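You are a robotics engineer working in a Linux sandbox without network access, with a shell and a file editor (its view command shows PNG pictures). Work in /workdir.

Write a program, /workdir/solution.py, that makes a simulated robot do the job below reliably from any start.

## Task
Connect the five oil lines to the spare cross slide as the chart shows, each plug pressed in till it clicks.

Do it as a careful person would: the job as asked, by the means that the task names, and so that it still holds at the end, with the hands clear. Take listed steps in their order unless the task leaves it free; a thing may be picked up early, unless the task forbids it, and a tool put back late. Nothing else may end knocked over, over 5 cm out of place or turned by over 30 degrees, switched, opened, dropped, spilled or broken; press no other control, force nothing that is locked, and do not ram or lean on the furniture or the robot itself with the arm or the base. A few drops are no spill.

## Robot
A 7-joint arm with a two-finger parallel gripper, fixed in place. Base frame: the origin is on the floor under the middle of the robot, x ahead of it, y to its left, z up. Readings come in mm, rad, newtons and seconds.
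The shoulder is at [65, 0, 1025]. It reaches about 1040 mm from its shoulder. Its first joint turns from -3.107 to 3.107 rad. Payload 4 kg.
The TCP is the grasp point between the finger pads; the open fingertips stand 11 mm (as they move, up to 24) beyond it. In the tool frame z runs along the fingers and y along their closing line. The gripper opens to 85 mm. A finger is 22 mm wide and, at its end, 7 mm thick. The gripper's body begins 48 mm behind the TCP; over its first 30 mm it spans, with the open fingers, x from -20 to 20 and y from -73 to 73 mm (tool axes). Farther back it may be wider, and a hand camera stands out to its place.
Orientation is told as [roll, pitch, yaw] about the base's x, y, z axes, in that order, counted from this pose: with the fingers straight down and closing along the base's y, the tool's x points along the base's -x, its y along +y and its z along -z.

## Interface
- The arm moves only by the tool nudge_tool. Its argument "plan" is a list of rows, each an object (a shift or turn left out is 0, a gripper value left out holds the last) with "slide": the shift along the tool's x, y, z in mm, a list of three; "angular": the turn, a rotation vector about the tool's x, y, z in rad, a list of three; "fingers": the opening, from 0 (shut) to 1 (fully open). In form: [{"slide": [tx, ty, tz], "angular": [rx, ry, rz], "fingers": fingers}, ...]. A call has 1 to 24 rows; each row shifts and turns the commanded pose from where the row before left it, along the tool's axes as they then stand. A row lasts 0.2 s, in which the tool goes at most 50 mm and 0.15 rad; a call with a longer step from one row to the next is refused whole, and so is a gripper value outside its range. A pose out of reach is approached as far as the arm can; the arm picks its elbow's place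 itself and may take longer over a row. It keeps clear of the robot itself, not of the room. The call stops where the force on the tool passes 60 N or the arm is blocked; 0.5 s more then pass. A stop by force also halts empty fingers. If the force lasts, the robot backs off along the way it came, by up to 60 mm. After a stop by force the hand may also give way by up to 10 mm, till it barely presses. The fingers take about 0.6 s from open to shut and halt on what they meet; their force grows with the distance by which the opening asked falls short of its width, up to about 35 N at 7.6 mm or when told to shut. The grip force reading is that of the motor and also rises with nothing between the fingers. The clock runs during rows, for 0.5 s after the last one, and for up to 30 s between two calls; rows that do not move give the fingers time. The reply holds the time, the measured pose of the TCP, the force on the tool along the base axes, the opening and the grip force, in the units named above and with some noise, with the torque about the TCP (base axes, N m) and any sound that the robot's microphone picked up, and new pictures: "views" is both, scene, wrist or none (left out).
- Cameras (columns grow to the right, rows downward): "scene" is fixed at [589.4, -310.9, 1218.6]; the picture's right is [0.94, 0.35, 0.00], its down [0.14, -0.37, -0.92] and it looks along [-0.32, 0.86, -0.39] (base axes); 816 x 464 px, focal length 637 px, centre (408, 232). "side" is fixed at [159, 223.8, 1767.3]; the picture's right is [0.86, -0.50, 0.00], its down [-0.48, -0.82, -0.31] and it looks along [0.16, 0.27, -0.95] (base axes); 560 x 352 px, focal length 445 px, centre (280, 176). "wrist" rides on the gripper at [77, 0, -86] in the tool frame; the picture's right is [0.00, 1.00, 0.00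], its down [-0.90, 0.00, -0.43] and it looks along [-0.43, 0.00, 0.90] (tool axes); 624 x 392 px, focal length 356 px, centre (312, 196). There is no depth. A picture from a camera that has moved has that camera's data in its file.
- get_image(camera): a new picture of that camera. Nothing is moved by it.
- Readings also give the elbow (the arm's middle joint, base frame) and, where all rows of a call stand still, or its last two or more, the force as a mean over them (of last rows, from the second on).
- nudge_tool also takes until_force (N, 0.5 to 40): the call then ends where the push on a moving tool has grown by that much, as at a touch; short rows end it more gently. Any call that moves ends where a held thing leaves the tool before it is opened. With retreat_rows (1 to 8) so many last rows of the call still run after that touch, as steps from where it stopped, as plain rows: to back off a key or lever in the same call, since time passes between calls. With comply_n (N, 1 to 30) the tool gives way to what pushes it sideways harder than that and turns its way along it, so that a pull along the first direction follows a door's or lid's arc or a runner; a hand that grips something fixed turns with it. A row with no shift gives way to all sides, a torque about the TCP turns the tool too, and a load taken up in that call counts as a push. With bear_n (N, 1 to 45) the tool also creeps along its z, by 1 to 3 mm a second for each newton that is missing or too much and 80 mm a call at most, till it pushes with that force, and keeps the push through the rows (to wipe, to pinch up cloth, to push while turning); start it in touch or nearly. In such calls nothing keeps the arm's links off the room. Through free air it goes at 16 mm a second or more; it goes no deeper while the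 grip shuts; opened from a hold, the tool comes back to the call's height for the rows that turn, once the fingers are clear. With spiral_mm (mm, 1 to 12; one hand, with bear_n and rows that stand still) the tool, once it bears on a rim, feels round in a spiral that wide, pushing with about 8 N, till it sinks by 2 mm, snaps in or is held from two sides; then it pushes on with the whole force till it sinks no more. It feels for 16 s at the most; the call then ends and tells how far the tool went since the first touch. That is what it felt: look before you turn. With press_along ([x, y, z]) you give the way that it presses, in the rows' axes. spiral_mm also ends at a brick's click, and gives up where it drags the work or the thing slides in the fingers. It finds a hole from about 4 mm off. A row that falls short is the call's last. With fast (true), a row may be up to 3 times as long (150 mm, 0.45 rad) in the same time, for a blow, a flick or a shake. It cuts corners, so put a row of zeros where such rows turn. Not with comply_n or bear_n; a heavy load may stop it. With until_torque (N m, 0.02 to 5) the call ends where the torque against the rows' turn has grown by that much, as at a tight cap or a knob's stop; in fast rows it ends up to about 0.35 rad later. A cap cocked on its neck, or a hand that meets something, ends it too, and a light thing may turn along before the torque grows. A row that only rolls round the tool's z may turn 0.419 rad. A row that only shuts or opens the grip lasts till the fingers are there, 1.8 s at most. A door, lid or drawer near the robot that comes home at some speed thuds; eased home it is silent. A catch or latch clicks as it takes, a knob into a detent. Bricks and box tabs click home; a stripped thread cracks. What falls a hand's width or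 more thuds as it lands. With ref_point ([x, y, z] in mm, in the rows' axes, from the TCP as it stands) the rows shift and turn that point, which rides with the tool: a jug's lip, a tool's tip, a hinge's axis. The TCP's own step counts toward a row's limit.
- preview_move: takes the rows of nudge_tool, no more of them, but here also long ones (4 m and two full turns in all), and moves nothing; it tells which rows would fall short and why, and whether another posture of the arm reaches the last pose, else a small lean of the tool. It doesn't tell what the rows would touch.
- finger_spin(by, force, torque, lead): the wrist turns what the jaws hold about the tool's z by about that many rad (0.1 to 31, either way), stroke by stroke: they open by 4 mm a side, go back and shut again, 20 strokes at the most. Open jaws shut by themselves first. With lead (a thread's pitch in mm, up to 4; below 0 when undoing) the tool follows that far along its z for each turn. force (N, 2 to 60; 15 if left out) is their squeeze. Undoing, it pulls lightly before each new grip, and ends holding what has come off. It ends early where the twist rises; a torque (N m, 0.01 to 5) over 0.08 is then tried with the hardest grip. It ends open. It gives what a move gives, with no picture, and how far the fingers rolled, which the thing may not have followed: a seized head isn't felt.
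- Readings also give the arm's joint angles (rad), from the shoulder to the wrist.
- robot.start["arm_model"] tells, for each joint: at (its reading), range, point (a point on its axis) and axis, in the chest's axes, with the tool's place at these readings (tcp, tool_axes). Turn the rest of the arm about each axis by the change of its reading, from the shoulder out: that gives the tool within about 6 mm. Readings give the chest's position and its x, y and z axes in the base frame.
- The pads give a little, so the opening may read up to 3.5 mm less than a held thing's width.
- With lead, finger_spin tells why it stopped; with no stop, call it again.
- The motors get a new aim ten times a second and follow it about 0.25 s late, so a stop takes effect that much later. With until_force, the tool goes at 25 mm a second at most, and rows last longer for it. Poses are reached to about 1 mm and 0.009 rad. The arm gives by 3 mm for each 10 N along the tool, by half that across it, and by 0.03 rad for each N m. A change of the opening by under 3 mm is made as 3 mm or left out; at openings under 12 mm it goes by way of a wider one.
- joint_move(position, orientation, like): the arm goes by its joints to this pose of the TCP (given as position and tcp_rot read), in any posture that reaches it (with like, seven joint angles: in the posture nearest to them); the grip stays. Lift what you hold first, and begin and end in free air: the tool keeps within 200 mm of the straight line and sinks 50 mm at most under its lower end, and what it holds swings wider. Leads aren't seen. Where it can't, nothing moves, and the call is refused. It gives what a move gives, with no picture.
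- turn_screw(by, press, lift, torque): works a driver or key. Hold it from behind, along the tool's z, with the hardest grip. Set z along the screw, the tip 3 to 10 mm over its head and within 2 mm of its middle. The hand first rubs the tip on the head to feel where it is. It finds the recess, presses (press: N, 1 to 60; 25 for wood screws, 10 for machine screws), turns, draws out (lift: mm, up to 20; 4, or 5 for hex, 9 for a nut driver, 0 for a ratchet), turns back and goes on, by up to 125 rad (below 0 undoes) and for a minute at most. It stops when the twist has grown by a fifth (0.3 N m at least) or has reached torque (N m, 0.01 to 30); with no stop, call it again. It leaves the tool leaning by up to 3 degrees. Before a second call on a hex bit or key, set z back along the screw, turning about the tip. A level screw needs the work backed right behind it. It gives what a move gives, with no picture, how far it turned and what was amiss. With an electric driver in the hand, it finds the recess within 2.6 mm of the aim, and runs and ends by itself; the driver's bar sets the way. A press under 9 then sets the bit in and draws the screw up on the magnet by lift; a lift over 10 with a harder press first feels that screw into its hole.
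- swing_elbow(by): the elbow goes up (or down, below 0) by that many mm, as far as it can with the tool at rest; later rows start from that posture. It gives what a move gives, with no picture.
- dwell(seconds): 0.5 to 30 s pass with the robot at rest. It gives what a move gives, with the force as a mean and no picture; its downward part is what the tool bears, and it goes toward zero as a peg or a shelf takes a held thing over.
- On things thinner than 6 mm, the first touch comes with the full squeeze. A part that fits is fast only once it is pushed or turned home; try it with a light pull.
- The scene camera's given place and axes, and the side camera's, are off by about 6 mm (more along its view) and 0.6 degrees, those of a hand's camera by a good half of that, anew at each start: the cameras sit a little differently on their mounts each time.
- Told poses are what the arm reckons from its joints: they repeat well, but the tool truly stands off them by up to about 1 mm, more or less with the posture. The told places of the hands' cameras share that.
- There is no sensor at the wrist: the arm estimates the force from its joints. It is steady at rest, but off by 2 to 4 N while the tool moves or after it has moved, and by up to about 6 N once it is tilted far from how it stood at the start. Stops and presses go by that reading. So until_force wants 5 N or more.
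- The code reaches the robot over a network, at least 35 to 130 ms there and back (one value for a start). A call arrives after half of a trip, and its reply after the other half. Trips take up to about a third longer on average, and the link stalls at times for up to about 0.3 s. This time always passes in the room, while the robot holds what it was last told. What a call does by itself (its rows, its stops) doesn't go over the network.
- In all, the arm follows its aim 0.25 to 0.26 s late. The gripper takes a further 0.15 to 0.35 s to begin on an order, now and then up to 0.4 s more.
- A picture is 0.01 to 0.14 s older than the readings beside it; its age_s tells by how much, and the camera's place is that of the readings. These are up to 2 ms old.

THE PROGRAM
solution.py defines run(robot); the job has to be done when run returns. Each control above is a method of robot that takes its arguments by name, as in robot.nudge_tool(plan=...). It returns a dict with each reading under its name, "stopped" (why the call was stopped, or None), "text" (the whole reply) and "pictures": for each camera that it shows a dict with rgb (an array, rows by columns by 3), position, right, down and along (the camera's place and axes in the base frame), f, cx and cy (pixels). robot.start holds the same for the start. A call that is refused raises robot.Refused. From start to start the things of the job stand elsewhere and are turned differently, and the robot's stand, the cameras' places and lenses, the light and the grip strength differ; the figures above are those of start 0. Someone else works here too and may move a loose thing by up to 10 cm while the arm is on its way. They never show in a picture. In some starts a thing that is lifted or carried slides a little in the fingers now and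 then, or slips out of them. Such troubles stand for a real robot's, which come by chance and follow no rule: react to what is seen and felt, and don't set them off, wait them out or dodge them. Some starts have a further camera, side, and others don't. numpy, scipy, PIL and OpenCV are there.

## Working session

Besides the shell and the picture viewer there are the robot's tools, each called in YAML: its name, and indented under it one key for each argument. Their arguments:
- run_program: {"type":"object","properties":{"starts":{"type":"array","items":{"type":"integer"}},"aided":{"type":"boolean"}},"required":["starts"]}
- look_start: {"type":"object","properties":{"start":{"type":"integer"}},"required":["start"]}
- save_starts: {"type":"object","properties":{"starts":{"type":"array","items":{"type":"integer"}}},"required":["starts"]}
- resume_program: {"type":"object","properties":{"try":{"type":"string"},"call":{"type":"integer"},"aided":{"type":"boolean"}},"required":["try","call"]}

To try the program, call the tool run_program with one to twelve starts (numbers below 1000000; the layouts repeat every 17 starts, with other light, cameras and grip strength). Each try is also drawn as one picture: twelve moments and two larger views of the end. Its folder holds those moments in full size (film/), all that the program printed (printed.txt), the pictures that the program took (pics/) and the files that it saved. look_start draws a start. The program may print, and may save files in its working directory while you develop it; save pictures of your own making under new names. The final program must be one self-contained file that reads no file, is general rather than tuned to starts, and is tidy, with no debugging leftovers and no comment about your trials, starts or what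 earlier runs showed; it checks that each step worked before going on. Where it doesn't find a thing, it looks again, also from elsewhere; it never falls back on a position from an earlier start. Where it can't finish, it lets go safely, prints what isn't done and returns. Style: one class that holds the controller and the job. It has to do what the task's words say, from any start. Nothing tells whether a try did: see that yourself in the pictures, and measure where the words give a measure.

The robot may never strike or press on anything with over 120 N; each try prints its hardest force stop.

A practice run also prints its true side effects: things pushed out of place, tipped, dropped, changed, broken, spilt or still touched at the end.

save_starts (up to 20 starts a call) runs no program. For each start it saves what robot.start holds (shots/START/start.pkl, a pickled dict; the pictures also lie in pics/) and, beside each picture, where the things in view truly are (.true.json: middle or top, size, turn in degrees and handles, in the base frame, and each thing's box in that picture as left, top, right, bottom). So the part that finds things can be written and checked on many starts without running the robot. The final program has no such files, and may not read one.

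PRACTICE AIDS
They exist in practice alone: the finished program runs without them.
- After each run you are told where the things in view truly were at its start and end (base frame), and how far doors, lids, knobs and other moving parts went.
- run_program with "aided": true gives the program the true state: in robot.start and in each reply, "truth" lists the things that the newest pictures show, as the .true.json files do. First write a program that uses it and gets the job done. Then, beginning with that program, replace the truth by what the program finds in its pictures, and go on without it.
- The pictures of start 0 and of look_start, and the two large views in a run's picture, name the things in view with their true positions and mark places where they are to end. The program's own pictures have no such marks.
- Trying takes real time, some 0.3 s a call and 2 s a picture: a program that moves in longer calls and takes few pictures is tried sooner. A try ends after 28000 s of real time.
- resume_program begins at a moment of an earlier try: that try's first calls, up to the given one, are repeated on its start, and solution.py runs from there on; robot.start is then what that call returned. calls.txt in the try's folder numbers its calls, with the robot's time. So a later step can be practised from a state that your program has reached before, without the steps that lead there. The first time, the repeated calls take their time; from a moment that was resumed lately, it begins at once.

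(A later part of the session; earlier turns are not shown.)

run_program:
  starts: [102,106,111,108,105,94,100,82]
  aided: true

```text
start 102: the program ran to its end; ended at 2801 s after 1720 calls; force stops 1, the hardest at 65 N; side effects: none; picture: runs/033_start102/film.png
truly, at the start (base frame, mm): red oil line middle [562.0, 384.0, 743.0]; red plug middle [600.0, 473.0, 748.0], turned -35.0 degrees; red plug middle [633.0, 450.0, 748.0], turned -35.0 degrees; blue oil line middle [251.0, 707.0, 743.0]; blue plug middle [326.0, 769.0, 748.0], turned -62.0 degrees; blue plug middle [345.0, 734.0, 748.0], turned -62.0 degrees; yellow oil line middle [421.0, 263.0, 743.0]; yellow plug middle [495.0, 325.0, 748.0], turned -62.0 degrees; yellow plug middle [513.0, 290.0, 748.0], turned -62.0 degrees; green oil line middle [44.0, 646.0, 743.0]; green plug middle [61.0, 742.0, 748.0], turned -22.0 degrees; green plug middle [98.0, 727.0, 748.0], turned -22.0 degrees; white oil line middle [149.0, 749.0, 743.0]; white plug middle [204.0, 832.0, 748.0], turned -57.0 degrees; white plug middle [226.0, 798.0, 748.0], turned -57.0 degrees
truly, at the end (base frame, mm): red oil line middle [348.0, 565.0, 846.0]; red plug middle [313.0, 514.0, 801.0], turned -14.0 degrees; red plug middle [418.0, 591.0, 801.0], turned -96.0 degrees; blue oil line middle [304.0, 545.0, 817.0]; blue plug middle [338.0, 488.0, 803.0], turned -164.0 degrees; blue plug middle [353.0, 586.0, 801.0], turned -164.0 degrees; yellow oil line middle [429.0, 501.0, 836.0]; yellow plug middle [363.0, 462.0, 801.0], turned -96.0 degrees; yellow plug middle [487.0, 452.0, 801.0], turned 156.0 degrees; green oil line middle [467.0, 455.0, 825.0]; green plug middle [389.0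, 437.0, 801.0], turned -63.0 degrees; green plug middle [492.0, 518.0, 801.0], turned 89.0 degrees; white oil line middle [375.0, 466.0, 827.0]; white plug middle [414.0, 412.0, 801.0], turned 77.0 degrees; white plug middle [420.0, 519.0, 801.0], turned -95.0 degrees

start 106: the program ran to its end; ended at 2677 s after 1713 calls; force stops 0; side effects: none; picture: runs/033_start106/film.png
truly, at the start (base frame, mm): red oil line middle [742.0, 7.0, 743.0]; red plug middle [743.0, 104.0, 748.0], turned -13.0 degrees; red plug middle [782.0, 95.0, 748.0], turned -13.0 degrees; blue oil line middle [276.0, 340.0, 743.0]; blue plug middle [304.0, 433.0, 748.0], turned -28.0 degrees; blue plug middle [339.0, 414.0, 748.0], turned -28.0 degrees; yellow oil line middle [597.0, 118.0, 743.0]; yellow plug middle [655.0, 195.0, 748.0], turned -49.0 degrees; yellow plug middle [682.0, 164.0, 748.0], turned -49.0 degrees; green oil line middle [389.0, 535.0, 743.0]; green plug middle [389.0, 632.0, 748.0], turned -12.0 degrees; green plug middle [428.0, 624.0, 748.0], turned -12.0 degrees; white oil line middle [223.0, 475.0, 743.0]; white plug middle [286.0, 548.0, 748.0], turned -53.0 degrees; white plug middle [310.0, 516.0, 748.0], turned -53.0 degrees
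truly, at the end (base frame, mm): red oil line middle [474.0, 390.0, 840.0]; red plug middle [525.0, 414.0, 801.0], turned 23.0 degrees; red plug middle [419.0, 337.0, 801.0], turned 15.0 degrees; blue oil line middle [480.0, 343.0, 878.0]; blue plug middle [444.0, 311.0, 801.0], turned 177.0 degrees; blue plug middle [459.0, 409.0, 801.0], turned 67.0 degrees; yellow oil line middle [516.0, 248.0, 824.0]; yellow plug middle [469.0, 286.0, 801.0], turned 69.0 degrees; yellow plug middle [593.0, 275.0, 801.0], turned 71.0 degrees; green oil line middle [529.0, 295.0, 810.0]; green plug middle [598.0, 341.0, 801.0], turned 75.0 degrees; green plug middle [495.0, 260.0, 801.0], turned 164.0 degrees; white oil line middle [554.0, 300.0, 824.0]; white plug middle [526.0, 342.0, 801.0], turned 142.0 degrees; white plug middle [520.0, 235.0, 801.0], turned 74.0 degrees

start 111: the program ran to its end; ended at 3287 s after 1969 calls; force stops 1, the hardest at 60 N; side effects: none; picture: runs/033_start111/film.png
truly, at the start (base frame, mm): red oil line middle [643.0, 164.0, 743.0]; red plug middle [722.0, 220.0, 748.0], turned -67.0 degrees; red plug middle [738.0, 183.0, 748.0], turned -67.0 degrees; blue oil line middle [209.0, 459.0, 745.0]; blue plug middle [277.0, 527.0, 748.0], turned -56.0 degrees; blue plug middle [294.0, 504.0, 748.0], turned -50.0 degrees; yellow oil line middle [557.0, 216.0, 743.0]; yellow plug middle [607.0, 298.0, 748.0], turned -43.0 degrees; yellow plug middle [636.0, 271.0, 748.0], turned -43.0 degrees; green oil line middle [21.0, 537.0, 743.0]; green plug middle [45.0, 631.0, 748.0], turned -27.0 degrees; green plug middle [81.0, 613.0, 748.0], turned -27.0 degrees; white oil line middle [232.0, 525.0, 743.0];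 white plug middle [229.0, 622.0, 748.0], turned -13.0 degrees; white plug middle [269.0, 615.0, 748.0], turned -10.0 degrees
truly, at the end (base frame, mm): red oil line middle [357.0, 440.0, 830.0]; red plug middle [419.0, 450.0, 801.0], turned 149.0 degrees; red plug middle [313.0, 372.0, 801.0], turned -24.0 degrees; blue oil line middle [335.0, 498.0, 805.0]; blue plug middle [353.0, 445.0, 801.0], turned 31.0 degrees; blue plug middle [309.0, 575.0, 748.0], turned 148.0 degrees; yellow oil line middle [421.0, 278.0, 806.0]; yellow plug middle [364.0, 321.0, 801.0], turned 103.0 degrees; yellow plug middle [487.0, 311.0, 801.0], turned 86.0 degrees; green oil line middle [438.0, 300.0, 816.0]; green plug middle [492.0, 376.0, 801.0], turned 54.0 degrees; green plug middle [389.0, 295.0, 801.0], turned 180.0 degrees; white oil line middle [364.0, 331.0, 837.0]; white plug middle [419.0, 378.0, 801.0], turned 52.0 degrees; white plug middle [414.0, 270.0, 804.0], turned -141.0 degrees

start 108: the program ran to its end; ended at 1558 s after 1068 calls; force stops 0; side effects: none; picture: runs/033_start108/film.png
truly, at the start (base frame, mm): red oil line middle [675.0, 290.0, 743.0]; red plug middle [698.0, 386.0, 748.0], turned -34.0 degrees; red plug middle [732.0, 363.0, 748.0], turned -34.0 degrees; blue oil line middle [304.0, 607.0, 743.0]; blue plug middle [385.0, 665.0, 748.0], turned -77.0 degrees; blue plug middle [394.0, 626.0, 748.0], turned -77.0 degrees; yellow oil line middle [549.0, 227.0, 743.0]; yellow plug middle [608.0, 303.0, 748.0], turned -50.0 degrees; yellow plug middle [633.0, 272.0, 748.0], turned -50.0 degrees; green oil line middle [131.0, 599.0, 743.0]; green plug middle [137.0, 695.0, 748.0], turned -16.0 degrees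; green plug middle [175.0, 685.0, 748.0], turned -16.0 degrees; white oil line middle [214.0, 598.0, 743.0]; white plug middle [276.0, 672.0, 748.0], turned -52.0 degrees; white plug middle [301.0, 641.0, 748.0], turned -52.0 degrees
truly, at the end (base frame, mm): red oil line middle [459.0, 452.0, 851.0]; red plug middle [489.0, 520.0, 801.0], turned 134.0 degrees; red plug middle [383.0, 443.0, 801.0], turned 17.0 degrees; blue oil line middle [386.0, 493.0, 824.0]; blue plug middle [423.0, 516.0, 801.0], turned 167.0 degrees; blue plug middle [409.0, 417.0, 801.0], turned 121.0 degrees; yellow oil line middle [472.0, 384.0, 820.0]; yellow plug middle [558.0, 381.0, 801.0], turned 71.0 degrees; yellow plug middle [434.0, 392.0, 801.0], turned 150.0 degrees; green oil line middle [523.0, 379.0, 825.0]; green plug middle [563.0, 447.0, 801.0], turned 88.0 degrees; green plug middle [460.0, 366.0, 801.0], turned 149.0 degrees; white oil line middle [461.0, 403.0, 823.0]; white plug middle [491.0, 448.0, 801.0], turned 87.0 degrees; white plug middle [485.0, 341.0, 801.0], turned -105.0 degrees

start 105: the program ran to its end; ended at 2447 s after 1519 calls; force stops 0; side effects: none; picture: runs/033_start105/film.png
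truly, at the start (base frame, mm): red oil line middle [633.0, 290.0, 743.0]; red plug middle [674.0, 378.0, 748.0], turned -37.0 degrees; red plug middle [705.0, 354.0, 748.0], turned -37.0 degrees; blue oil line middle [192.0, 485.0, 743.0]; blue plug middle [233.0, 573.0, 748.0], turned -37.0 degrees; blue plug middle [265.0, 549.0, 748.0], turned -37.0 degrees; yellow oil line middle [467.0, 252.0, 743.0]; yellow plug middle [532.0, 324.0, 748.0], turned -56.0 degrees; yellow plug middle [554.0, 291.0, 748.0], turned -56.0 degrees; green oil line middle [199.0, 711.0, 743.0]; green plug middle [228.0, 789.0, 748.0], turned -9.0 degrees; green plug middle [267.0, 782.0, 748.0], turned -9.0 degrees; white oil line middle [126.0, 587.0, 743.0]; white plug middle [186.0, 664.0, 748.0], turned -50.0 degrees; white plug middle [211.0, 633.0, 748.0], turned -50.0 degrees; oil line chart middle [559.0, 654.0, 873.0], turned -29.0 degrees
truly, at the end (base frame, mm): red oil line middle [441.0, 566.0, 774.0]; red plug middle [419.0, 521.0, 801.0], turned 142.0 degrees; red plug middle [336.0, 639.0, 748.0], turned 67.0 degrees; blue oil line middle [308.0, 493.0, 846.0]; blue plug middle [353.0, 515.0, 801.0], turned -150.0 degrees; blue plug middle [338.0, 417.0, 801.0], turned 135.0 degrees; yellow oil line middle [404.0, 358.0, 819.0]; yellow plug middle [487.0, 381.0, 801.0], turned 70.0 degrees; yellow plug middle [363.0, 392.0, 801.0], turned -27.0 degrees; green oil line middle [446.0, 381.0, 831.0]; green plug middle [492.0, 447.0, 801.0], turned 74.0 degrees; green plug middle [389.0, 366.0, 801.0], turned 152.0 degrees; white oil line middle [436.0, 408.0, 820.0]; white plug middle [420.0, 448.0, 801.0], turned 134.0 degrees; white plug middle [414.0, 341.0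, 801.0], turned -121.0 degrees

start 94: the program ran to its end; ended at 1617 s after 1138 calls; force stops 0; side effects: none; picture: runs/033_start94/film.png
truly, at the start (base frame, mm): red oil line middle [643.0, 164.0, 743.0]; red plug middle [722.0, 220.0, 748.0], turned -67.0 degrees; red plug middle [738.0, 183.0, 748.0], turned -67.0 degrees; blue oil line middle [209.0, 459.0, 745.0]; blue plug middle [277.0, 527.0, 748.0], turned -56.0 degrees; blue plug middle [294.0, 504.0, 748.0], turned -50.0 degrees; yellow oil line middle [556.0, 216.0, 743.0]; yellow plug middle [607.0, 298.0, 748.0], turned -43.0 degrees; yellow plug middle [636.0, 271.0, 748.0], turned -43.0 degrees; green oil line middle [21.0, 537.0, 743.0]; green plug middle [45.0, 631.0, 748.0], turned -27.0 degrees; green plug middle [81.0, 613.0, 748.0], turned -27.0 degrees; white oil line middle [232.0, 525.0, 743.0]; white plug middle [229.0, 622.0, 748.0], turned -13.0 degrees; white plug middle [269.0, 615.0, 748.0], turned -10.0 degrees
truly, at the end (base frame, mm): red oil line middle [337.0, 426.0, 816.0]; red plug middle [313.0, 372.0, 801.0], turned 180.0 degrees; red plug middle [418.0, 450.0, 801.0], turned -89.0 degrees; blue oil line middle [371.0, 383.0, 818.0]; blue plug middle [353.0, 445.0, 801.0], turned -54.0 degrees; blue plug middle [338.0, 347.0, 801.0], turned 3.0 degrees; yellow oil line middle [400.0, 327.0, 821.0]; yellow plug middle [363.0, 321.0, 801.0], turned 45.0 degrees; yellow plug middle [487.0, 311.0, 801.0], turned 120.0 degrees; green oil line middle [457.0, 307.0, 823.0]; green plug middle [492.0, 376.0, 801.0], turned 60.0 degrees; green plug middle [389.0, 296.0, 801.0], turned 165.0 degrees; white oil line middle [376.0, 326.0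, 868.0]; white plug middle [420.0, 378.0, 801.0], turned 58.0 degrees; white plug middle [414.0, 270.0, 801.0], turned -120.0 degrees

start 100: the program ran to its end; ended at 1677 s after 1144 calls; force stops 0; side effects: none; picture: runs/033_start100/film.png
truly, at the start (base frame, mm): red oil line middle [629.0, 158.0, 743.0]; red plug middle [714.0, 202.0, 748.0], turned -75.0 degrees; red plug middle [725.0, 163.0, 748.0], turned -75.0 degrees; blue oil line middle [264.0, 557.0, 746.0]; blue plug middle [354.0, 586.0, 748.0], turned -84.0 degrees; blue plug middle [362.0, 551.0, 748.0], turned -84.0 degrees; yellow oil line middle [461.0, 130.0, 743.0]; yellow plug middle [519.0, 207.0, 748.0], turned -48.0 degrees; yellow plug middle [545.0, 177.0, 748.0], turned -48.0 degrees; green oil line middle [169.0, 671.0, 743.0]; green plug middle [213.0, 757.0, 748.0], turned -39.0 degrees; green plug middle [245.0, 732.0, 748.0], turned -39.0 degrees; white oil line middle [281.0, 586.0, 743.0]; white plug middle [302.0, 680.0, 748.0], turned -25.0 degrees; white plug middle [339.0, 664.0, 748.0], turned -24.0 degrees
truly, at the end (base frame, mm): red oil line middle [350.0, 441.0, 849.0]; red plug middle [312.0, 372.0, 801.0], turned 162.0 degrees; red plug middle [418.0, 450.0, 801.0], turned 168.0 degrees; blue oil line middle [324.0, 424.0, 820.0]; blue plug middle [353.0, 445.0, 801.0], turned -124.0 degrees; blue plug middle [338.0, 347.0, 801.0], turned 66.0 degrees; yellow oil line middle [393.0, 326.0, 827.0]; yellow plug middle [487.0, 311.0, 801.0], turned 58.0 degrees; yellow plug middle [363.0, 321.0, 801.0], turned -16.0 degrees; green oil line middle [474.0, 305.0, 841.0]; green plug middle [389.0, 296.0, 801.0], turned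 -136.0 degrees; green plug middle [492.0, 376.0, 801.0], turned 74.0 degrees; white oil line middle [371.0, 330.0, 858.0]; white plug middle [420.0, 378.0, 801.0], turned 31.0 degrees; white plug middle [414.0, 270.0, 801.0], turned -147.0 degrees

start 82: the program ran to its end; ended at 2987 s after 1666 calls; force stops 0; side effects: none; picture: runs/033_start82/film.png
truly, at the start (base frame, mm): red oil line middle [649.0, 199.0, 743.0]; red plug middle [711.0, 273.0, 748.0], turned -52.0 degrees; red plug middle [736.0, 242.0, 748.0], turned -52.0 degrees; blue oil line middle [184.0, 511.0, 743.0]; blue plug middle [240.0, 590.0, 748.0], turned -47.0 degrees; blue plug middle [267.0, 561.0, 748.0], turned -47.0 degrees; yellow oil line middle [528.0, 299.0, 743.0]; yellow plug middle [612.0, 351.0, 748.0], turned -76.0 degrees; yellow plug middle [622.0, 312.0, 748.0], turned -76.0 degrees; green oil line middle [208.0, 756.0, 743.0]; green plug middle [207.0, 854.0, 748.0], turned -12.0 degrees; green plug middle [246.0, 843.0, 748.0], turned -9.0 degrees; white oil line middle [228.0, 672.0, 743.0]; white plug middle [281.0, 754.0, 748.0], turned -43.0 degrees; white plug middle [304.0, 728.0, 748.0], turned -43.0 degrees
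truly, at the end (base frame, mm): red oil line middle [431.0, 480.0, 849.0]; red plug middle [348.0, 478.0, 801.0], turned 165.0 degrees; red plug middle [454.0, 556.0, 801.0], turned 75.0 degrees; blue oil line middle [351.0, 495.0, 848.0]; blue plug middle [388.0, 551.0, 801.0], turned 167.0 degrees; blue plug middle [373.0, 453.0, 801.0], turned 75.0 degrees; yellow oil line middle [469.0, 385.0, 818.0]; yellow plug middle [399.0, 427.0, 801.0], turned -169.0 degrees; yellow plug middle [522.0, 417.0, 801.0], turned 75.0 degrees; green oil line middle [506.0, 414.0, 844.0]; green plug middle [425.0, 402.0, 801.0], turned -164.0 degrees; green plug middle [527.0, 482.0, 801.0], turned 84.0 degrees; white oil line middle [482.0, 419.0, 811.0]; white plug middle [455.0, 484.0, 801.0], turned 144.0 degrees; white plug middle [449.0, 376.0, 801.0], turned -129.0 degrees
```

```bash
cd /workdir && cat sum.py | head -60 && for s in 102 111 105; do echo "=== $s"; python sum.py 33 $s | cut -c1-230 | head -50; done
```

```text
"""compact log: only attempts that were not plain"""
import re,glob,sys
for d in sorted(glob.glob(f'runs/{int(sys.argv[1]):03d}_start{sys.argv[2] if len(sys.argv)>2 else "*"}')):
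    t=open(d+'/printed.txt').read(); t=re.sub(r' +',' ',t); t=re.sub(r'(\d)\.(?=[ \]])',r'\1',t).replace('[ ','[').replace(' ]',']')
    t=re.sub(r' ! \d+ swing_elbow SHORT.*\n','',t); t=re.sub(r' ! REFUSED \d+ joint_move.*\n',' RF',t); t=t.replace('nudge_tool ','').replace('stopped in row','row')
    t=re.sub(r'; the commanded pose.*|the force on the tool changed.*?aske?|\] \[-?\d+\.\d, .*?\]','',t); t=t.replace('the arm was blocked','BLOCKED').replace('the held thing left the tool','DROP')
    t=re.sub(r' line near socket.*\n','',t); t=re.sub(r' again.*\n','',t)
    print('==',d[5:]); plain=[]
    for b in re.split(r'(?=# \d+ )|(?=EMPTY)',t):
        m=re.match(r'# \d+ t=\d+ \w+->(\w)',b)
        if m and not re.search(r'!|ASIDE|FAILED|NO PLAN|NOT IN|BESIDE|DRAWN|z[1-9]\n|EMPTY',b) and 'left' in b:
            sh=re.search(r"shoulder (\S+(?: again \S+)?)",b); k=re.search(r'taps((?: -?\d+\.\d)*)',b); plain.append(m[1]+f"({len(k[1].split())}{' sh'+sh[1] if sh else ''}{' RF'*('RF' in b)})"); continue
        if plain: print('  ok',*plain); plain=[]
        b=re.sub(r'true.*','',b); b=re.sub(r' (top|spin) -?\d+| t=\d+| eased \S+( z-?\d+)?;','',b)
        if b.strip(): print(' ',' |'.join(l for l in b.split('\n') if l.strip())[:420])
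=== 102
== 033_start102
  ok E(1 sh-1.0)
  # 103 yellow->3 | 117 saw [258 140 12] h-20 d17 s0.84  | 125 pick ok #0 cost 2.7 risk 0.6 tilt 75/-1 head -15 trail 40 open 16.8 | tilt 6 rim -0.8 taps 0.0 6.2 at [-2.6 -0.9] press 11.3 [1 -2 28] z7; wiggle 8; shoulder 5.2 press
  ok D(1 sh-0.9) 4(1 sh1.1) 5(1 sh-1.5)
  # 496 white->C | 505 saw [196 12 11] h-29 d16 s0.89  | 514 pick ok #0 cost 6.2 risk 2.0 tilt 55/1 head -165 trail -48 open 18.5 | tilt 1 rim 0.2 taps 7.3 at [-0.6 -0.3] press 6.0 [-2 -3 28] z2; wiggle 8; shoulder 5.0 press 8.0 [
  ok C(1 sh-1.6) B(1 sh-1.1)
  # 829 CLEAR A of red | 848 pick ok #0 cost 0.3 risk 0.2 ASIDE PINCH 0 [-95 80 57]>[-67 67 49] tilt 65/1 head 0 trail 0 open 2.8
  # 861 blue->A | 871 saw [-205 176 8] h76 d0 s0.86 [-243 188 8] h75 d0 s0.85  | 881 pick ok #0 cost 6.8 risk 1.9 tilt 35/1 head -45 trail -180 open 18.5 | tilt 2 rim -0.0 taps 5.9 at [0.3 -0.5] press 6.1 [-2 -2 26] z2; wiggle 2; 
  ok A(1 sh-2.3)
  # 1052 blue->2 | 1062 saw [-247 101 8] h132 d0 s0.84  | 1071 pick ok #0 cost 6.0 risk 1.9 tilt 65/1 head -120 trail 127 open 18.5 | tilt 1 rim 1.6 taps 7.0 at [-0.5 0.5] press 5.2 [-2 -2 27] click z1; shoulder 3.9 ! 1146 row 1: 
  # 1164 red->1 | 1175 saw [-207 167 8] h127 d0 s0.83  | 1184 pick ok #0 cost 7.6 risk 0.6 tilt 65/1 head -135 trail 81 open 16.1 | tilt 4 rim 2.8 taps 7.0 at [1.4 0.9] press 8.2 [-2 -2 29] z4; wiggle 6; BESIDE
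  # 1241 CLEAR 1 of blue | RF RF 1261 pick ok #0 cost 1.2 risk 1.3 ASIDE PINCH 0 [-71 -6 77]>[-68 -36 69] tilt 65/1 head 0 trail 0 open 2.8
  # 1275 red->1 | 1285 saw [-192 145 9] h-179 d11 s0.84  | 1293 pick ok #0 cost 7.9 risk 1.9 tilt 55/1 head -150 trail 81 open 18.5 | tilt 0 rim 1.3 taps 7.3 at [-0.3 0.4] press 0.6 [-1 -0 27] z2; wiggle 5; BESIDE
  # 1356 red->1 | 1366 saw [-162 115 8] h-125 d0 s0.77  | 1378 pick ok #0 cost 14.7 risk 2.3 ASIDE PINCH 87 [-136 124 50]>[-242 130 9] tilt 45/-1 head 0 trail -180 open 2.4 | ! 1384 row 8:  [320.8, 687.6, 822.4 
  # 1395 red->1 | 1405 saw [-159 104 8] h-70 d-0 s0.79  | 1416 pick ok #0 cost 12.4 risk 0.9 ASIDE PINCH 70 [-160 137 31]>[-242 130 9] tilt 65/-1 head 0 trail 140 open 2.4
  # 1431 red->1 | 1441 saw [-195 98 12] h-16 d29 s0.70  | 1449 pick ok #0 cost 16.1 risk 1.8 ASIDE PINCH 54 [-224 105 43]>[-236 179 9] tilt 45/1 head 0 trail 165 open 2.8
  # 1464 red->1 | 1474 saw [-167 134 8] h-99 d0 s0.86  | 1485 pick ok #0 cost 16.9 risk 1.6 ASIDE PINCH 87 [-133 149 39]>[-242 130 9] tilt 45/1 head 0 trail -180 open 2.4
  # 1501 red->1 | 1511 saw [-174 134 8] h-101 d-0 s0.88  | 1522 pick ok #0 cost 17.7 risk 0.9 ASIDE PINCH 72 [-143 156 27]>[-242 130 9] tilt 45/-1 head 0 trail -180 open 2.8 | ! 1529 row 5: the force on the tool passed its limit a
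  ok 1(2 sh1.0)
  EMPTY set() TRUE 1:1 B:1 2:3 A:1 3:1 E:1 4:1 D:1 5:1 C:1 |All five lines are connected. |SEATED 12345ABCDE 2800.7 200
=== 111
== 033_start111
  ok E(3 sh-0.7) 3(1 sh-1.3) D(1 sh0.8) 4(3 sh-0.3)
  # 371 CLEAR 5 of green | 384 pick ok #0 cost 3.0 risk 0.8 ASIDE PINCH 0 [91 25 62]>[112 -9 54] tilt 125/1 head 0 trail 0 open 2.2 | ! 385 row 4:  [448.4, 247.7, 829.3 
  # 387 CLEAR 5 of green | 403 pick ok #0 cost 3.5 risk 2.0 ASIDE PINCH 0 [86 7 57]>[103 -32 49] tilt 125/-1 head 0 trail 0 open 2.2 | ! 404 row 3:  [431.4, 252.7, 826.4 
  # 406 CLEAR 5 of green | 421 pick ok #0 cost 3.6 risk 1.4 ASIDE PINCH 0 [101 10 65]>[121 -42 57] tilt 125/-1 head 0 trail 0 open 0.0
  # 425 white->5 | 436 saw [-274 138 8] h122 d-0 s0.84 [-306 114 8] h119 d0 s0.81  | 445 pick ok #0 cost 11.4 risk 1.4 tilt 85/-1 head -30 trail 30 open 18.5 | tilt 3 rim 0.7 taps 0.4 5.8 at [-1.7 -0.5] press 6.1 [-1 -3 29] z2; wi
  ok C(1 sh-1.2)
  # 621 red->B | 630 saw [249 168 8] h82 d0 s0.69 [270 167 8] h91 d0 s0.65  | 637 pick ok #0 cost 8.0 risk 0.7 ASIDE PINCH 46 [268 122 3]>[410 100 9] tilt 65/1 head 0 trail -9 open 3.0
  # 653 red->B | 663 saw [415 125 8] h16 d7 s0.83  | 671 pick ok #0 cost 6.9 risk 0.5 tilt 35/1 head 15 trail 180 open 18.5 | ! 672 row 7: DROP
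  # 685 red->B | 695 saw [390 140 8] h42 d0 s0.80  | 703 pick ok #0 cost 7.3 risk 0.8 tilt 45/1 head 15 trail 180 open 18.5 | tilt 2 rim 0.2 taps 7.7 at [0.5 0.8] press 7.3 [-1 -2 28] z3; wiggle 6; BESIDE
  ok B(3 sh0.4)
  # 884 blue->A | 892 saw [-198 80 8] h80 d-0 s0.68 [-176 77 8] h86 d-0 s0.67  | 900 pick ok #0 cost 7.3 risk 0.7 ASIDE PINCH 53 [-207 28 3]>[-330 100 9] tilt 85/1 head 0 trail 150 open 3.3
  ok A(3 sh-1.2)
  # 1025 blue->2 | 1033 saw [-211 127 8] h-166 d0 s0.80  | 1041 pick ok #0 cost 5.0 risk 0.9 tilt 65/1 head -135 trail 126 open 18.5 | ! 1048 row 1: DROP | rim -13.5 taps NOT IN
  # 1072 blue->2 | 1080 saw [-62 27 48] h-111 d-11 s0.81  | 1088 pick ok #0 cost 9.2 risk 2.2 ASIDE tilt 85/-1 head 0 trail 180 open 16.3
  # 1102 blue->2 | 1110 saw [-201 82 8] h145 d0 s0.76  | 1118 pick ok #0 cost 5.9 risk 0.8 tilt 75/-1 head -165 trail 126 open 15.9 | tilt 10 rim -9.0 taps NOT IN | ! 1151 row 7:  [283.4, 514.2, 775.0 
  # 1162 blue->2 | 1170 saw [-196 78 8] h133 d-0 s0.75  | 1180 pick ok #0 cost 6.1 risk 0.9 tilt 65/1 head -135 trail 126 open 15.9 | ! 1187 row 4:  [313.9, 393.0, 864.0 
  # 1204 blue->2 | 1212 saw [-192 76 8] h109 d0 s0.71  | 1220 pick ok #0 cost 9.7 risk 1.5 ASIDE PINCH 0 [-192 76 8]>[-285 80 9] tilt 85/-1 head 0 trail 180 open 18.5
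  # 1234 blue->2 | 1242 saw [-235 76 8] h137 d-0 s0.74  | 1251 pick ok #0 cost 6.7 risk 1.4 tilt 65/1 head -135 trail 126 open 18.5 | tilt 1 rim 1.5 taps 6.7 at [-1.1 0.6] press 4.4 [-0 1 9] click z0; ! 1289 pop [316.7, 346.7, 850
  ok 1(1 sh0.7)
  EMPTY {'2'} TRUE 1:1 B:1 2:None A:1 3:1 E:1 4:1 D:1 5:4 C:1
  # 1421 blue->2 | 1431 saw  | 1451 saw [-44 35 43] h-99 d4 s0.76  | 1459 pick ok #0 cost 16.4 risk 7.8 ASIDE PINCH 0 [-44 35 43]>[-285 80 9] tilt 65/-1 head 0 trail 180 open 16.6 | ! 1462 row 5:  [288.1, 487.8, 901.0 
  # 1476 blue->2 | 1484 saw  | 1504 saw [-46 34 42] h-92 d5 s0.67  | 1511 pick ok #0 cost 15.1 risk 4.5 ASIDE PINCH 40 [-57 61 54]>[-285 80 9] tilt 65/-1 head 0 trail 180 open 3.0
  # 1528 blue->2 | 1536 saw [-241 98 12] h88 d21 s0.86  | 1545 pick ok #0 cost 11.2 risk 1.5 tilt 45/1 head 0 trail 126 open 18.5 | tilt 0 rim -0.1 taps 6.8 at [0.6 0.5] press 4.2 [-2 0 23] click z0; shoulder 10.5 ! 1611 row 1: th
  # 1628 CLEAR 2 of white | 1645 pick ok #0 cost 6.3 risk 3.7 ASIDE PINCH 0 [-28 36 97]>[-72 33 89] tilt 65/-1 head 0 trail 0 open 3.0 | ! 1646 row 5:  [344.2, 396.5, 857.6 
  # 1658 blue->2 | 1666 saw [-235 95 8] h109 d0 s0.73  | 1675 pick ok #0 cost 10.0 risk 1.3 ASIDE tilt 85/1 head 0 trail 150 open 15.9
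  # 1689 blue->2 | 1697 saw [-217 130 8] h101 d0 s0.77  | 1706 pick ok #0 cost 11.8 risk 1.9 ASIDE tilt 75/1 head 0 trail 150 open 18.5
  # 1720 blue->2 | 1730 saw [-216 135 8] h99 d-0 s0.75  | 1739 pick ok #0 cost 12.7 risk 1.7 ASIDE tilt 85/1 head 0 trail 150 open 18.5
  # 1753 blue->2 | 1761 saw [-216 137 8] h99 d-0 s0.76  | 1770 pick ok #0 cost 13.2 risk 1.0 ASIDE tilt 85/1 head 0 trail 150 open 18.5
  # 1784 blue->2 | 1792 saw [-216 137 8] h100 d-0 s0.77  | 1801 pick ok #0 cost 15.0 risk 1.6 ASIDE tilt 85/1 head 0 trail 150 open 18.5
  EMPTY {'2'} TRUE 1:1 B:1 2:None A:1 3:1 E:1 4:1 D:1 5:4 C:1 |Not done: no plug is pressed home in 2 |SEATED 1345ABCDE 3287.0 271
=== 105
== 033_start105
  # 24 yellow->E | 32 saw [204 62 8] h77 d-0 s0.81 [165 70 8] h76 d0 s0.78  | 40 pick ok #0 cost 7.8 risk 2.1 tilt 65/1 head -60 trail 30 open 18.8 | tilt 4 rim 0.2 taps 7.3 at [1.4 0.1] press 8.8 [-1 -1 26] z4; wiggle 3; BESIDE
  ok E(3 sh0.3) 3(13 sh0.2)
  # 355 green->D | 365 saw [-343 205 8] h127 d0 s0.81 [-375 182 8] h127 d-0 s0.81  | 374 pick ok #0 cost 6.0 risk 0.6 tilt 45/1 head 180 trail 15 open 18.4 | ! 377 SHORT [393.3, 607.9, 1132.3 [0.5 1 -1.8 1.2 -1.5 -1.4 3.1] | ! 378
  ok D(4 sh-1.4) 4(5 sh0.3) 5(1 sh0.6 RF) C(1 sh0.0) B(1 sh-1.8) A(1 sh0.1) 2(1 sh-2.1)
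  # 1070 red->1 | 1080 saw [-191 155 8] h-161 d-0 s0.78  | NO PLAN
  # 1090 red->1 | 1101 saw [-192 156 8] h-158 d0 s0.78  | NO PLAN
  # 1111 red->1 | 1122 saw [-191 155 8] h-160 d0 s0.76  | NO PLAN
  # 1132 red->1 | 1142 saw [-192 155 8] h-161 d0 s0.79  | NO PLAN
  # 1152 red->1 | 1163 saw [-191 155 8] h-160 d0 s0.75  | NO PLAN
  # 1173 red->1 | 1184 saw [-192 155 8] h-161 d0 s0.77  | NO PLAN
  # 1194 red->1 | 1204 saw [-192 155 8] h-160 d0 s0.75  | NO PLAN
  # 1214 red->1 | 1225 saw [-192 155 8] h-159 d0 s0.79  | NO PLAN
  EMPTY {'1'} TRUE 1:None B:1 2:1 A:1 3:1 E:1 4:1 D:1 5:1 C:1
  # 1254 red->1 | 1264 saw [-191 155 8] h-162 d0 s0.73  | NO PLAN
  # 1274 red->1 | 1285 saw [-192 155 8] h-160 d0 s0.79  | NO PLAN
  # 1295 red->1 | 1306 saw [-192 156 8] h-158 d0 s0.74  | NO PLAN
  # 1316 red->1 | 1327 saw [-192 156 8] h-157 d0 s0.80  | NO PLAN
  # 1337 red->1 | 1348 saw [-192 156 8] h-158 d0 s0.79  | NO PLAN
  # 1358 red->1 | 1369 saw [-192 156 8] h-157 d0 s0.75  | NO PLAN
  # 1379 red->1 | 1390 saw [-192 155 8] h-160 d0 s0.73  | NO PLAN
  # 1400 red->1 | 1411 saw [-192 155 8] h-161 d0 s0.78  | NO PLAN
  EMPTY {'1'} TRUE 1:None B:1 2:1 A:1 3:1 E:1 4:1 D:1 5:1 C:1 |Not done: no plug is pressed home in 1 |SEATED 2345ABCDE 2446.7 224
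```

```bash
cd /workdir && wc -l parts/* && cat parts/00_head.py
```

```text
  209 parts/00_head.py
  187 parts/10_arm.py
  157 parts/20_cam.py
  142 parts/30_plug.py
   53 parts/35_chart.py
  387 parts/40_plan.py
  355 parts/50_act.py
   57 parts/90_dbg.py
    9 parts/95_run.txt
 1556 total
"""Connects five oil lines between a manifold and a cross slide. Units: mm, rad, N."""
from collections import Counter
from itertools import product
from types import SimpleNamespace

import cv2
import numpy as np
from scipy.optimize import least_squares
from scipy.spatial import cKDTree
from scipy.spatial.transform import Rotation

COLOURS = ('red', 'blue', 'yellow', 'green', 'white')
LINE_LENGTH = 290.0
# In this order no plug has to go in between two others, and the hand has a free side at each port.
PORT_ORDER = 'E3D45CBA21'
ROUNDS, ATTEMPTS = 2, 8  # over all ports, and per port in a round
DETOUR = 4.0  # what it costs, in units of risk, to lay a plug down elsewhere first

# Plate frame: origin on the bench under port 3, u from port 1 to port 5, v toward the slide.
PORTS = {'1': (-72, 0), '2': (-36, 0), '3': (0, 0), '4': (36, 0), '5': (72, 0),
         'A': (-95, 80), 'B': (-52, 130), 'C': (0, 80), 'D': (52, 130), 'E': (95, 80)}
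RIM = 49.0  # height of the sockets' rims over the bench
BENCH_GUESS = 740.0
# Plate, manifold, slide, slide base, knob and feed pipe: u from, u to, v from, v to, height.
BLOCKS = [(-145, 145, -34, 166, 10), (-96, 96, -28, 14, 38), (-118, 118, 53, 148, 38),
          (-135, 135, 70, 130, 22), (118, 143, 93, 107, 37), (-132, -96, -11, -3, 26)]

# The chart's sheet leans back. Its diagram's ports count from the foot's middle, right and up.
SHEET_WIDTH, SHEET_HEIGHT, SHEET_LEAN = 420.0, 305.0, np.radians(30)
DIAGRAM = {port: (0.9 * u - 84, 1.115 * v + 68) for port, (u, v) in PORTS.items()}

# A plug along its axis, from the middle of its body: stem tip, body ends, boot end.
TIP, BODY, BOOT = 27.0, 14.0, 22.0
BODY_RADIUS, LYING_HEIGHT = 8.8, 8.0
HOVER = TIP + 12  # a carried plug arrives with its middle this high over the rim
HANGING = 335.0  # a level plug held this high lifts the other plug clear
PROUD = 3.0  # felt with the fingertips, a plug that stands higher than this is not home
LANDING = 300.0  # a line's other plug is set down this far from the first port
# Places at which to tap for a bore, along the hand's plane and across it, likeliest first.
TAPS = np.array(sorted(((2 * i + j % 2, 1.7 * j) for i in range(-3, 4) for j in range(-2, 3)),
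                       key=lambda tap: tap[0] ** 2 + 2 * tap[1] ** 2)[:19])
# Hue from and to (each fading over the given degrees), and the saturation of full colour.
PAINTS = {'red': (-12, 8, 14, 8, 0.55), 'yellow': (44, 5, 62, 10, 0.65), 'green': (115, 15, 150, 15, 0.45),
          'blue': (216, 3, 232, 10, 0.6), 'brass': (33, 8, 52, 10, 0.42)}

UP = np.array([0.0, 0.0, 1.0])
TOOL_DOWN = np.diag([-1.0, 1.0, -1.0])
CAMERA_PLACE = np.array([77.0, 0.0, -86.0])
CAMERA_AXES = np.array([[0, -0.902, -0.4318], [1, 0, 0], [0, -0.4318, 0.902]])
UPPER_ARM, FOREARM, WRIST_TO_TCP = 421.0, 314.4, 309.5
MAST_AZIMUTH = 1.5  # beyond it the upper arm comes near the robot's mast


def unit(v):
    v = np.asarray(v, float)
    return v / np.linalg.norm(v, axis=-1, keepdims=True)


def dot(a, b):
    return np.sum(a * b, axis=-1)


def wrap(angle):
    return (angle + np.pi) % (2 * np.pi) - np.pi


def level(azimuth):
    """The horizontal unit vector with this azimuth."""
    return np.stack([np.cos(azimuth), np.sin(azimuth), np.zeros_like(azimuth, float)], -1)


def azimuth_of(v):
    return np.arctan2(v[..., 1], v[..., 0])


def turn(vector):
    return Rotation.from_rotvec(vector).as_matrix()


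def attitude_of(rot):
    """A tool rotation as its lean from straight down (about x and y) and its spin about the vertical."""
    lean = unit(np.cross(-UP, rot[:, 2]) + (1e-9, 0, 0)) * np.arccos(np.clip(-rot[2, 2], -1, 1))
    return lean + UP * azimuth_of((turn(-lean) @ rot @ TOOL_DOWN)[:, 0])


def rotation_of(attitude):
    return turn(attitude * (1, 1, 0)) @ turn(attitude * UP) @ TOOL_DOWN


def ramp(x, low, high):
    return np.clip((x - low) / (high - low), 0, 1)


def project(view, points):
    """Pixel places (pixel centres at whole numbers) of points in the base frame."""
    p = (points - view.place) @ view.axes
    return view.f * p[..., :2] / np.maximum(p[..., 2:], 1.0) + view.centre


def on_plane(view, pixels, z):
    """Where the rays through these pixels meet the horizontal plane at height z."""
    p = (np.asarray(pixels, float) - view.centre) / view.f
    ray = p @ view.axes[:, :2].T + view.axes[:, 2]
    return view.place + ray * (z - view.place[2]) / np.minimum(ray[..., 2:], -1e-6)


def sample(image, pixels):
    """The image's values at pixel places of any shape; zero outside the picture."""
    count = pixels.size // 2
    flat = np.resize(pixels.astype(np.float32), (count // 1024 + 1, 1024, 2))
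    values = cv2.remap(image, flat, None, cv2.INTER_LINEAR).reshape(-1, *image.shape[2:])
    return values[:count].reshape(pixels.shape[:-1] + image.shape[2:])


def follow(points, place, way, length):
    """Traces a line through a cloud of its points. Yields how far it got, the place and the direction."""
    distance = 0
    while distance < length:
        offsets = points - place
        gaps = np.linalg.norm(offsets, axis=1)
        for step, cone in ((8, 0.8), (9, 0.3), (16, 0.7), (24, 0.8), (32, 0.85)):
            near = offsets[(abs(gaps - step) < 3) & (offsets @ way > cone * gaps)]
            if len(near) > 5:
                break
        else:
            return
        crowd = cKDTree(near).query_ball_point(near, 5)
        move = near[max(crowd, key=len)].mean(0)
        distance, place, way = distance + np.linalg.norm(move), place + move, unit(0.4 * way + unit(move))
        yield distance, place, way


def plug_template():
    """Probes round a plug's outline. Each row: place along and across the axis, outward step in
    the picture, bulge of the end face, weight on the plug's colour and weight on brass."""
    rows = []

    def edge(places, gap, weights):
        for (along, across, normal, bulge), side in product(places, (-1, 1)):
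            step = gap * side * np.array(normal)
            rows.append([along, across + step[0], step[1], bulge,
                         *(-side * np.array(weights) / len(places))])

    sides = [(a, s * BODY_RADIUS, (s, 0), 0) for a in np.linspace(-11, 11, 6) for s in (-1, 1)]
    ends = [(e * (BODY - 0.5), b, (0, e), e * np.sqrt(BODY_RADIUS ** 2 - b * b) * 0.9)
            for e in (-1, 1) for b in (-6, -5, 5, 6)]
    stem = [(a, s * 3, (s, 0), 0) for a in (19, 21, 24) for s in (-1, 1)]
    for gap in (1.3, 3.0):
        edge(sides, gap, (0.16, 0))
        edge(ends, gap, (0.08, 0))
        edge([(TIP, b, (0, 1), 2.5) for b in (-1, 1)], gap, (0, 0.04))
    edge(stem, 1.5, (0, 0.16))
    rows += [[a, b, 0, 0, 0.12 / 6, 0] for a in (-7, 0, 7) for b in (-3, 3)]
    rows += [[a, 0, 0, 0, 0, 0.05] for a in (18, 20.5)]
    rows += [[-BOOT + 2.5, 0, 0, 0, -0.08, -0.12], [-BOOT - 2.5, 0, 0, 0, 0.06, 0]]
    return np.array(rows, np.float32)


TEMPLATE = plug_template()
ROUGH = np.array([[-8, 0, 0, 0, 0.25, 0], [8, 0, 0, 0, 0.25, 0], [0, 14, 0, 0, -0.2, 0], [0, -14, 0, 0, -0.2, 0],
                  [19, 0, 0, 0, 0, 0.3], [24, 0, 0, 0, 0, 0.2], [22, 8, 0, 0, 0, -0.15],
                  [22, -8, 0, 0, 0, -0.15], [-19, 0, 0, 0, -0.15, -0.15]], np.float32)


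def hand_boxes(opening):
    """The hand as boxes in the tool frame, mirrored in y: lower and upper corners. The first is the
    space between the pads, the next two are the fingers, and the others include a margin."""
    w = opening / 2
    return np.array([
        [(-11, -w, -14), (11, w, 24.3)], [(-11, w, -14), (11, w + 7, 24.3)], [(-8, w, -17), (8, w + 14.5, 17.5)],
        [(-18, w, -42), (18, w + 35, -15)], [(-23, -9, -108), (23, 71, -36)], [(-55, -9, -125), (-24, 19, -82)],
        [(30, -9, -121), (103, 17, -81)], [(-42, -9, -160), (42, 42, -100)], [(-48, -9, -166), (82, 49, -139)],
        [(-50, -9, -350), (50, 50, -160)]], np.float32)


def box_distances(boxes, pos, rot, points, ignored=0):
    """For each tool pose and hand box, the distance of the nearest point but the ignored few."""
    result = np.full((len(pos), len(boxes)), 99.0)
    for i in range(len(pos)):
        p = ((points - pos[i]) @ rot[i]).astype(np.float32)
        p[:, 1] = abs(p[:, 1])
        p = p[(abs(p[:, 0] - 25) < 95) & (p[:, 1] < 85) & (p[:, 2] < 40), None]
        if len(p) > ignored:
            out = np.maximum(boxes[:, 0] - p, p - boxes[:, 1])
            distances = np.linalg.norm(np.maximum(out, 0), axis=-1) + np.minimum(out.max(-1), 0)
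            result[i] = np.partition(distances, ignored, 0)[ignored]
    return result


def make_grasp(tilt, flip, depth=6.5):
    """The tool's axes in a plug's frame (stem, left, up), and the plug's stem and centre in the tool's.
    The fingers stand at the tilt to the stem, with the camera on the stem's side or (flip -1) the
    line's, and their tips reach by depth past the plug's axis."""
    sin, cos = np.sin(tilt), abs(np.cos(tilt))
    x, z = np.array([sin, 0, cos]), np.array([cos, 0, -sin])
    contact = (min(depth * sin / cos, (22 - depth * cos) / sin) - depth * cos / sin) / 2
    corner = np.array([-max(contact, 22 * sin - 12.5), 0, -depth])
    axes = np.column_stack([flip * x, [0, -flip, 0], z])
    centre = (24.3 * z - 11 * x - corner) @ axes
    axes[:2] *= np.sign(np.cos(tilt))
    return SimpleNamespace(tilt=tilt, flip=flip, axes=axes, stem=axes[0], centre=centre)


def tool_poses(grasp, centres, angles):
    """The tool's poses that put a grasped plug at these centres, with rows of heading, dip and roll."""
    rot = Rotation.from_euler('ZYX', angles).as_matrix() @ grasp.axes
    return centres - rot @ grasp.centre, rot
```

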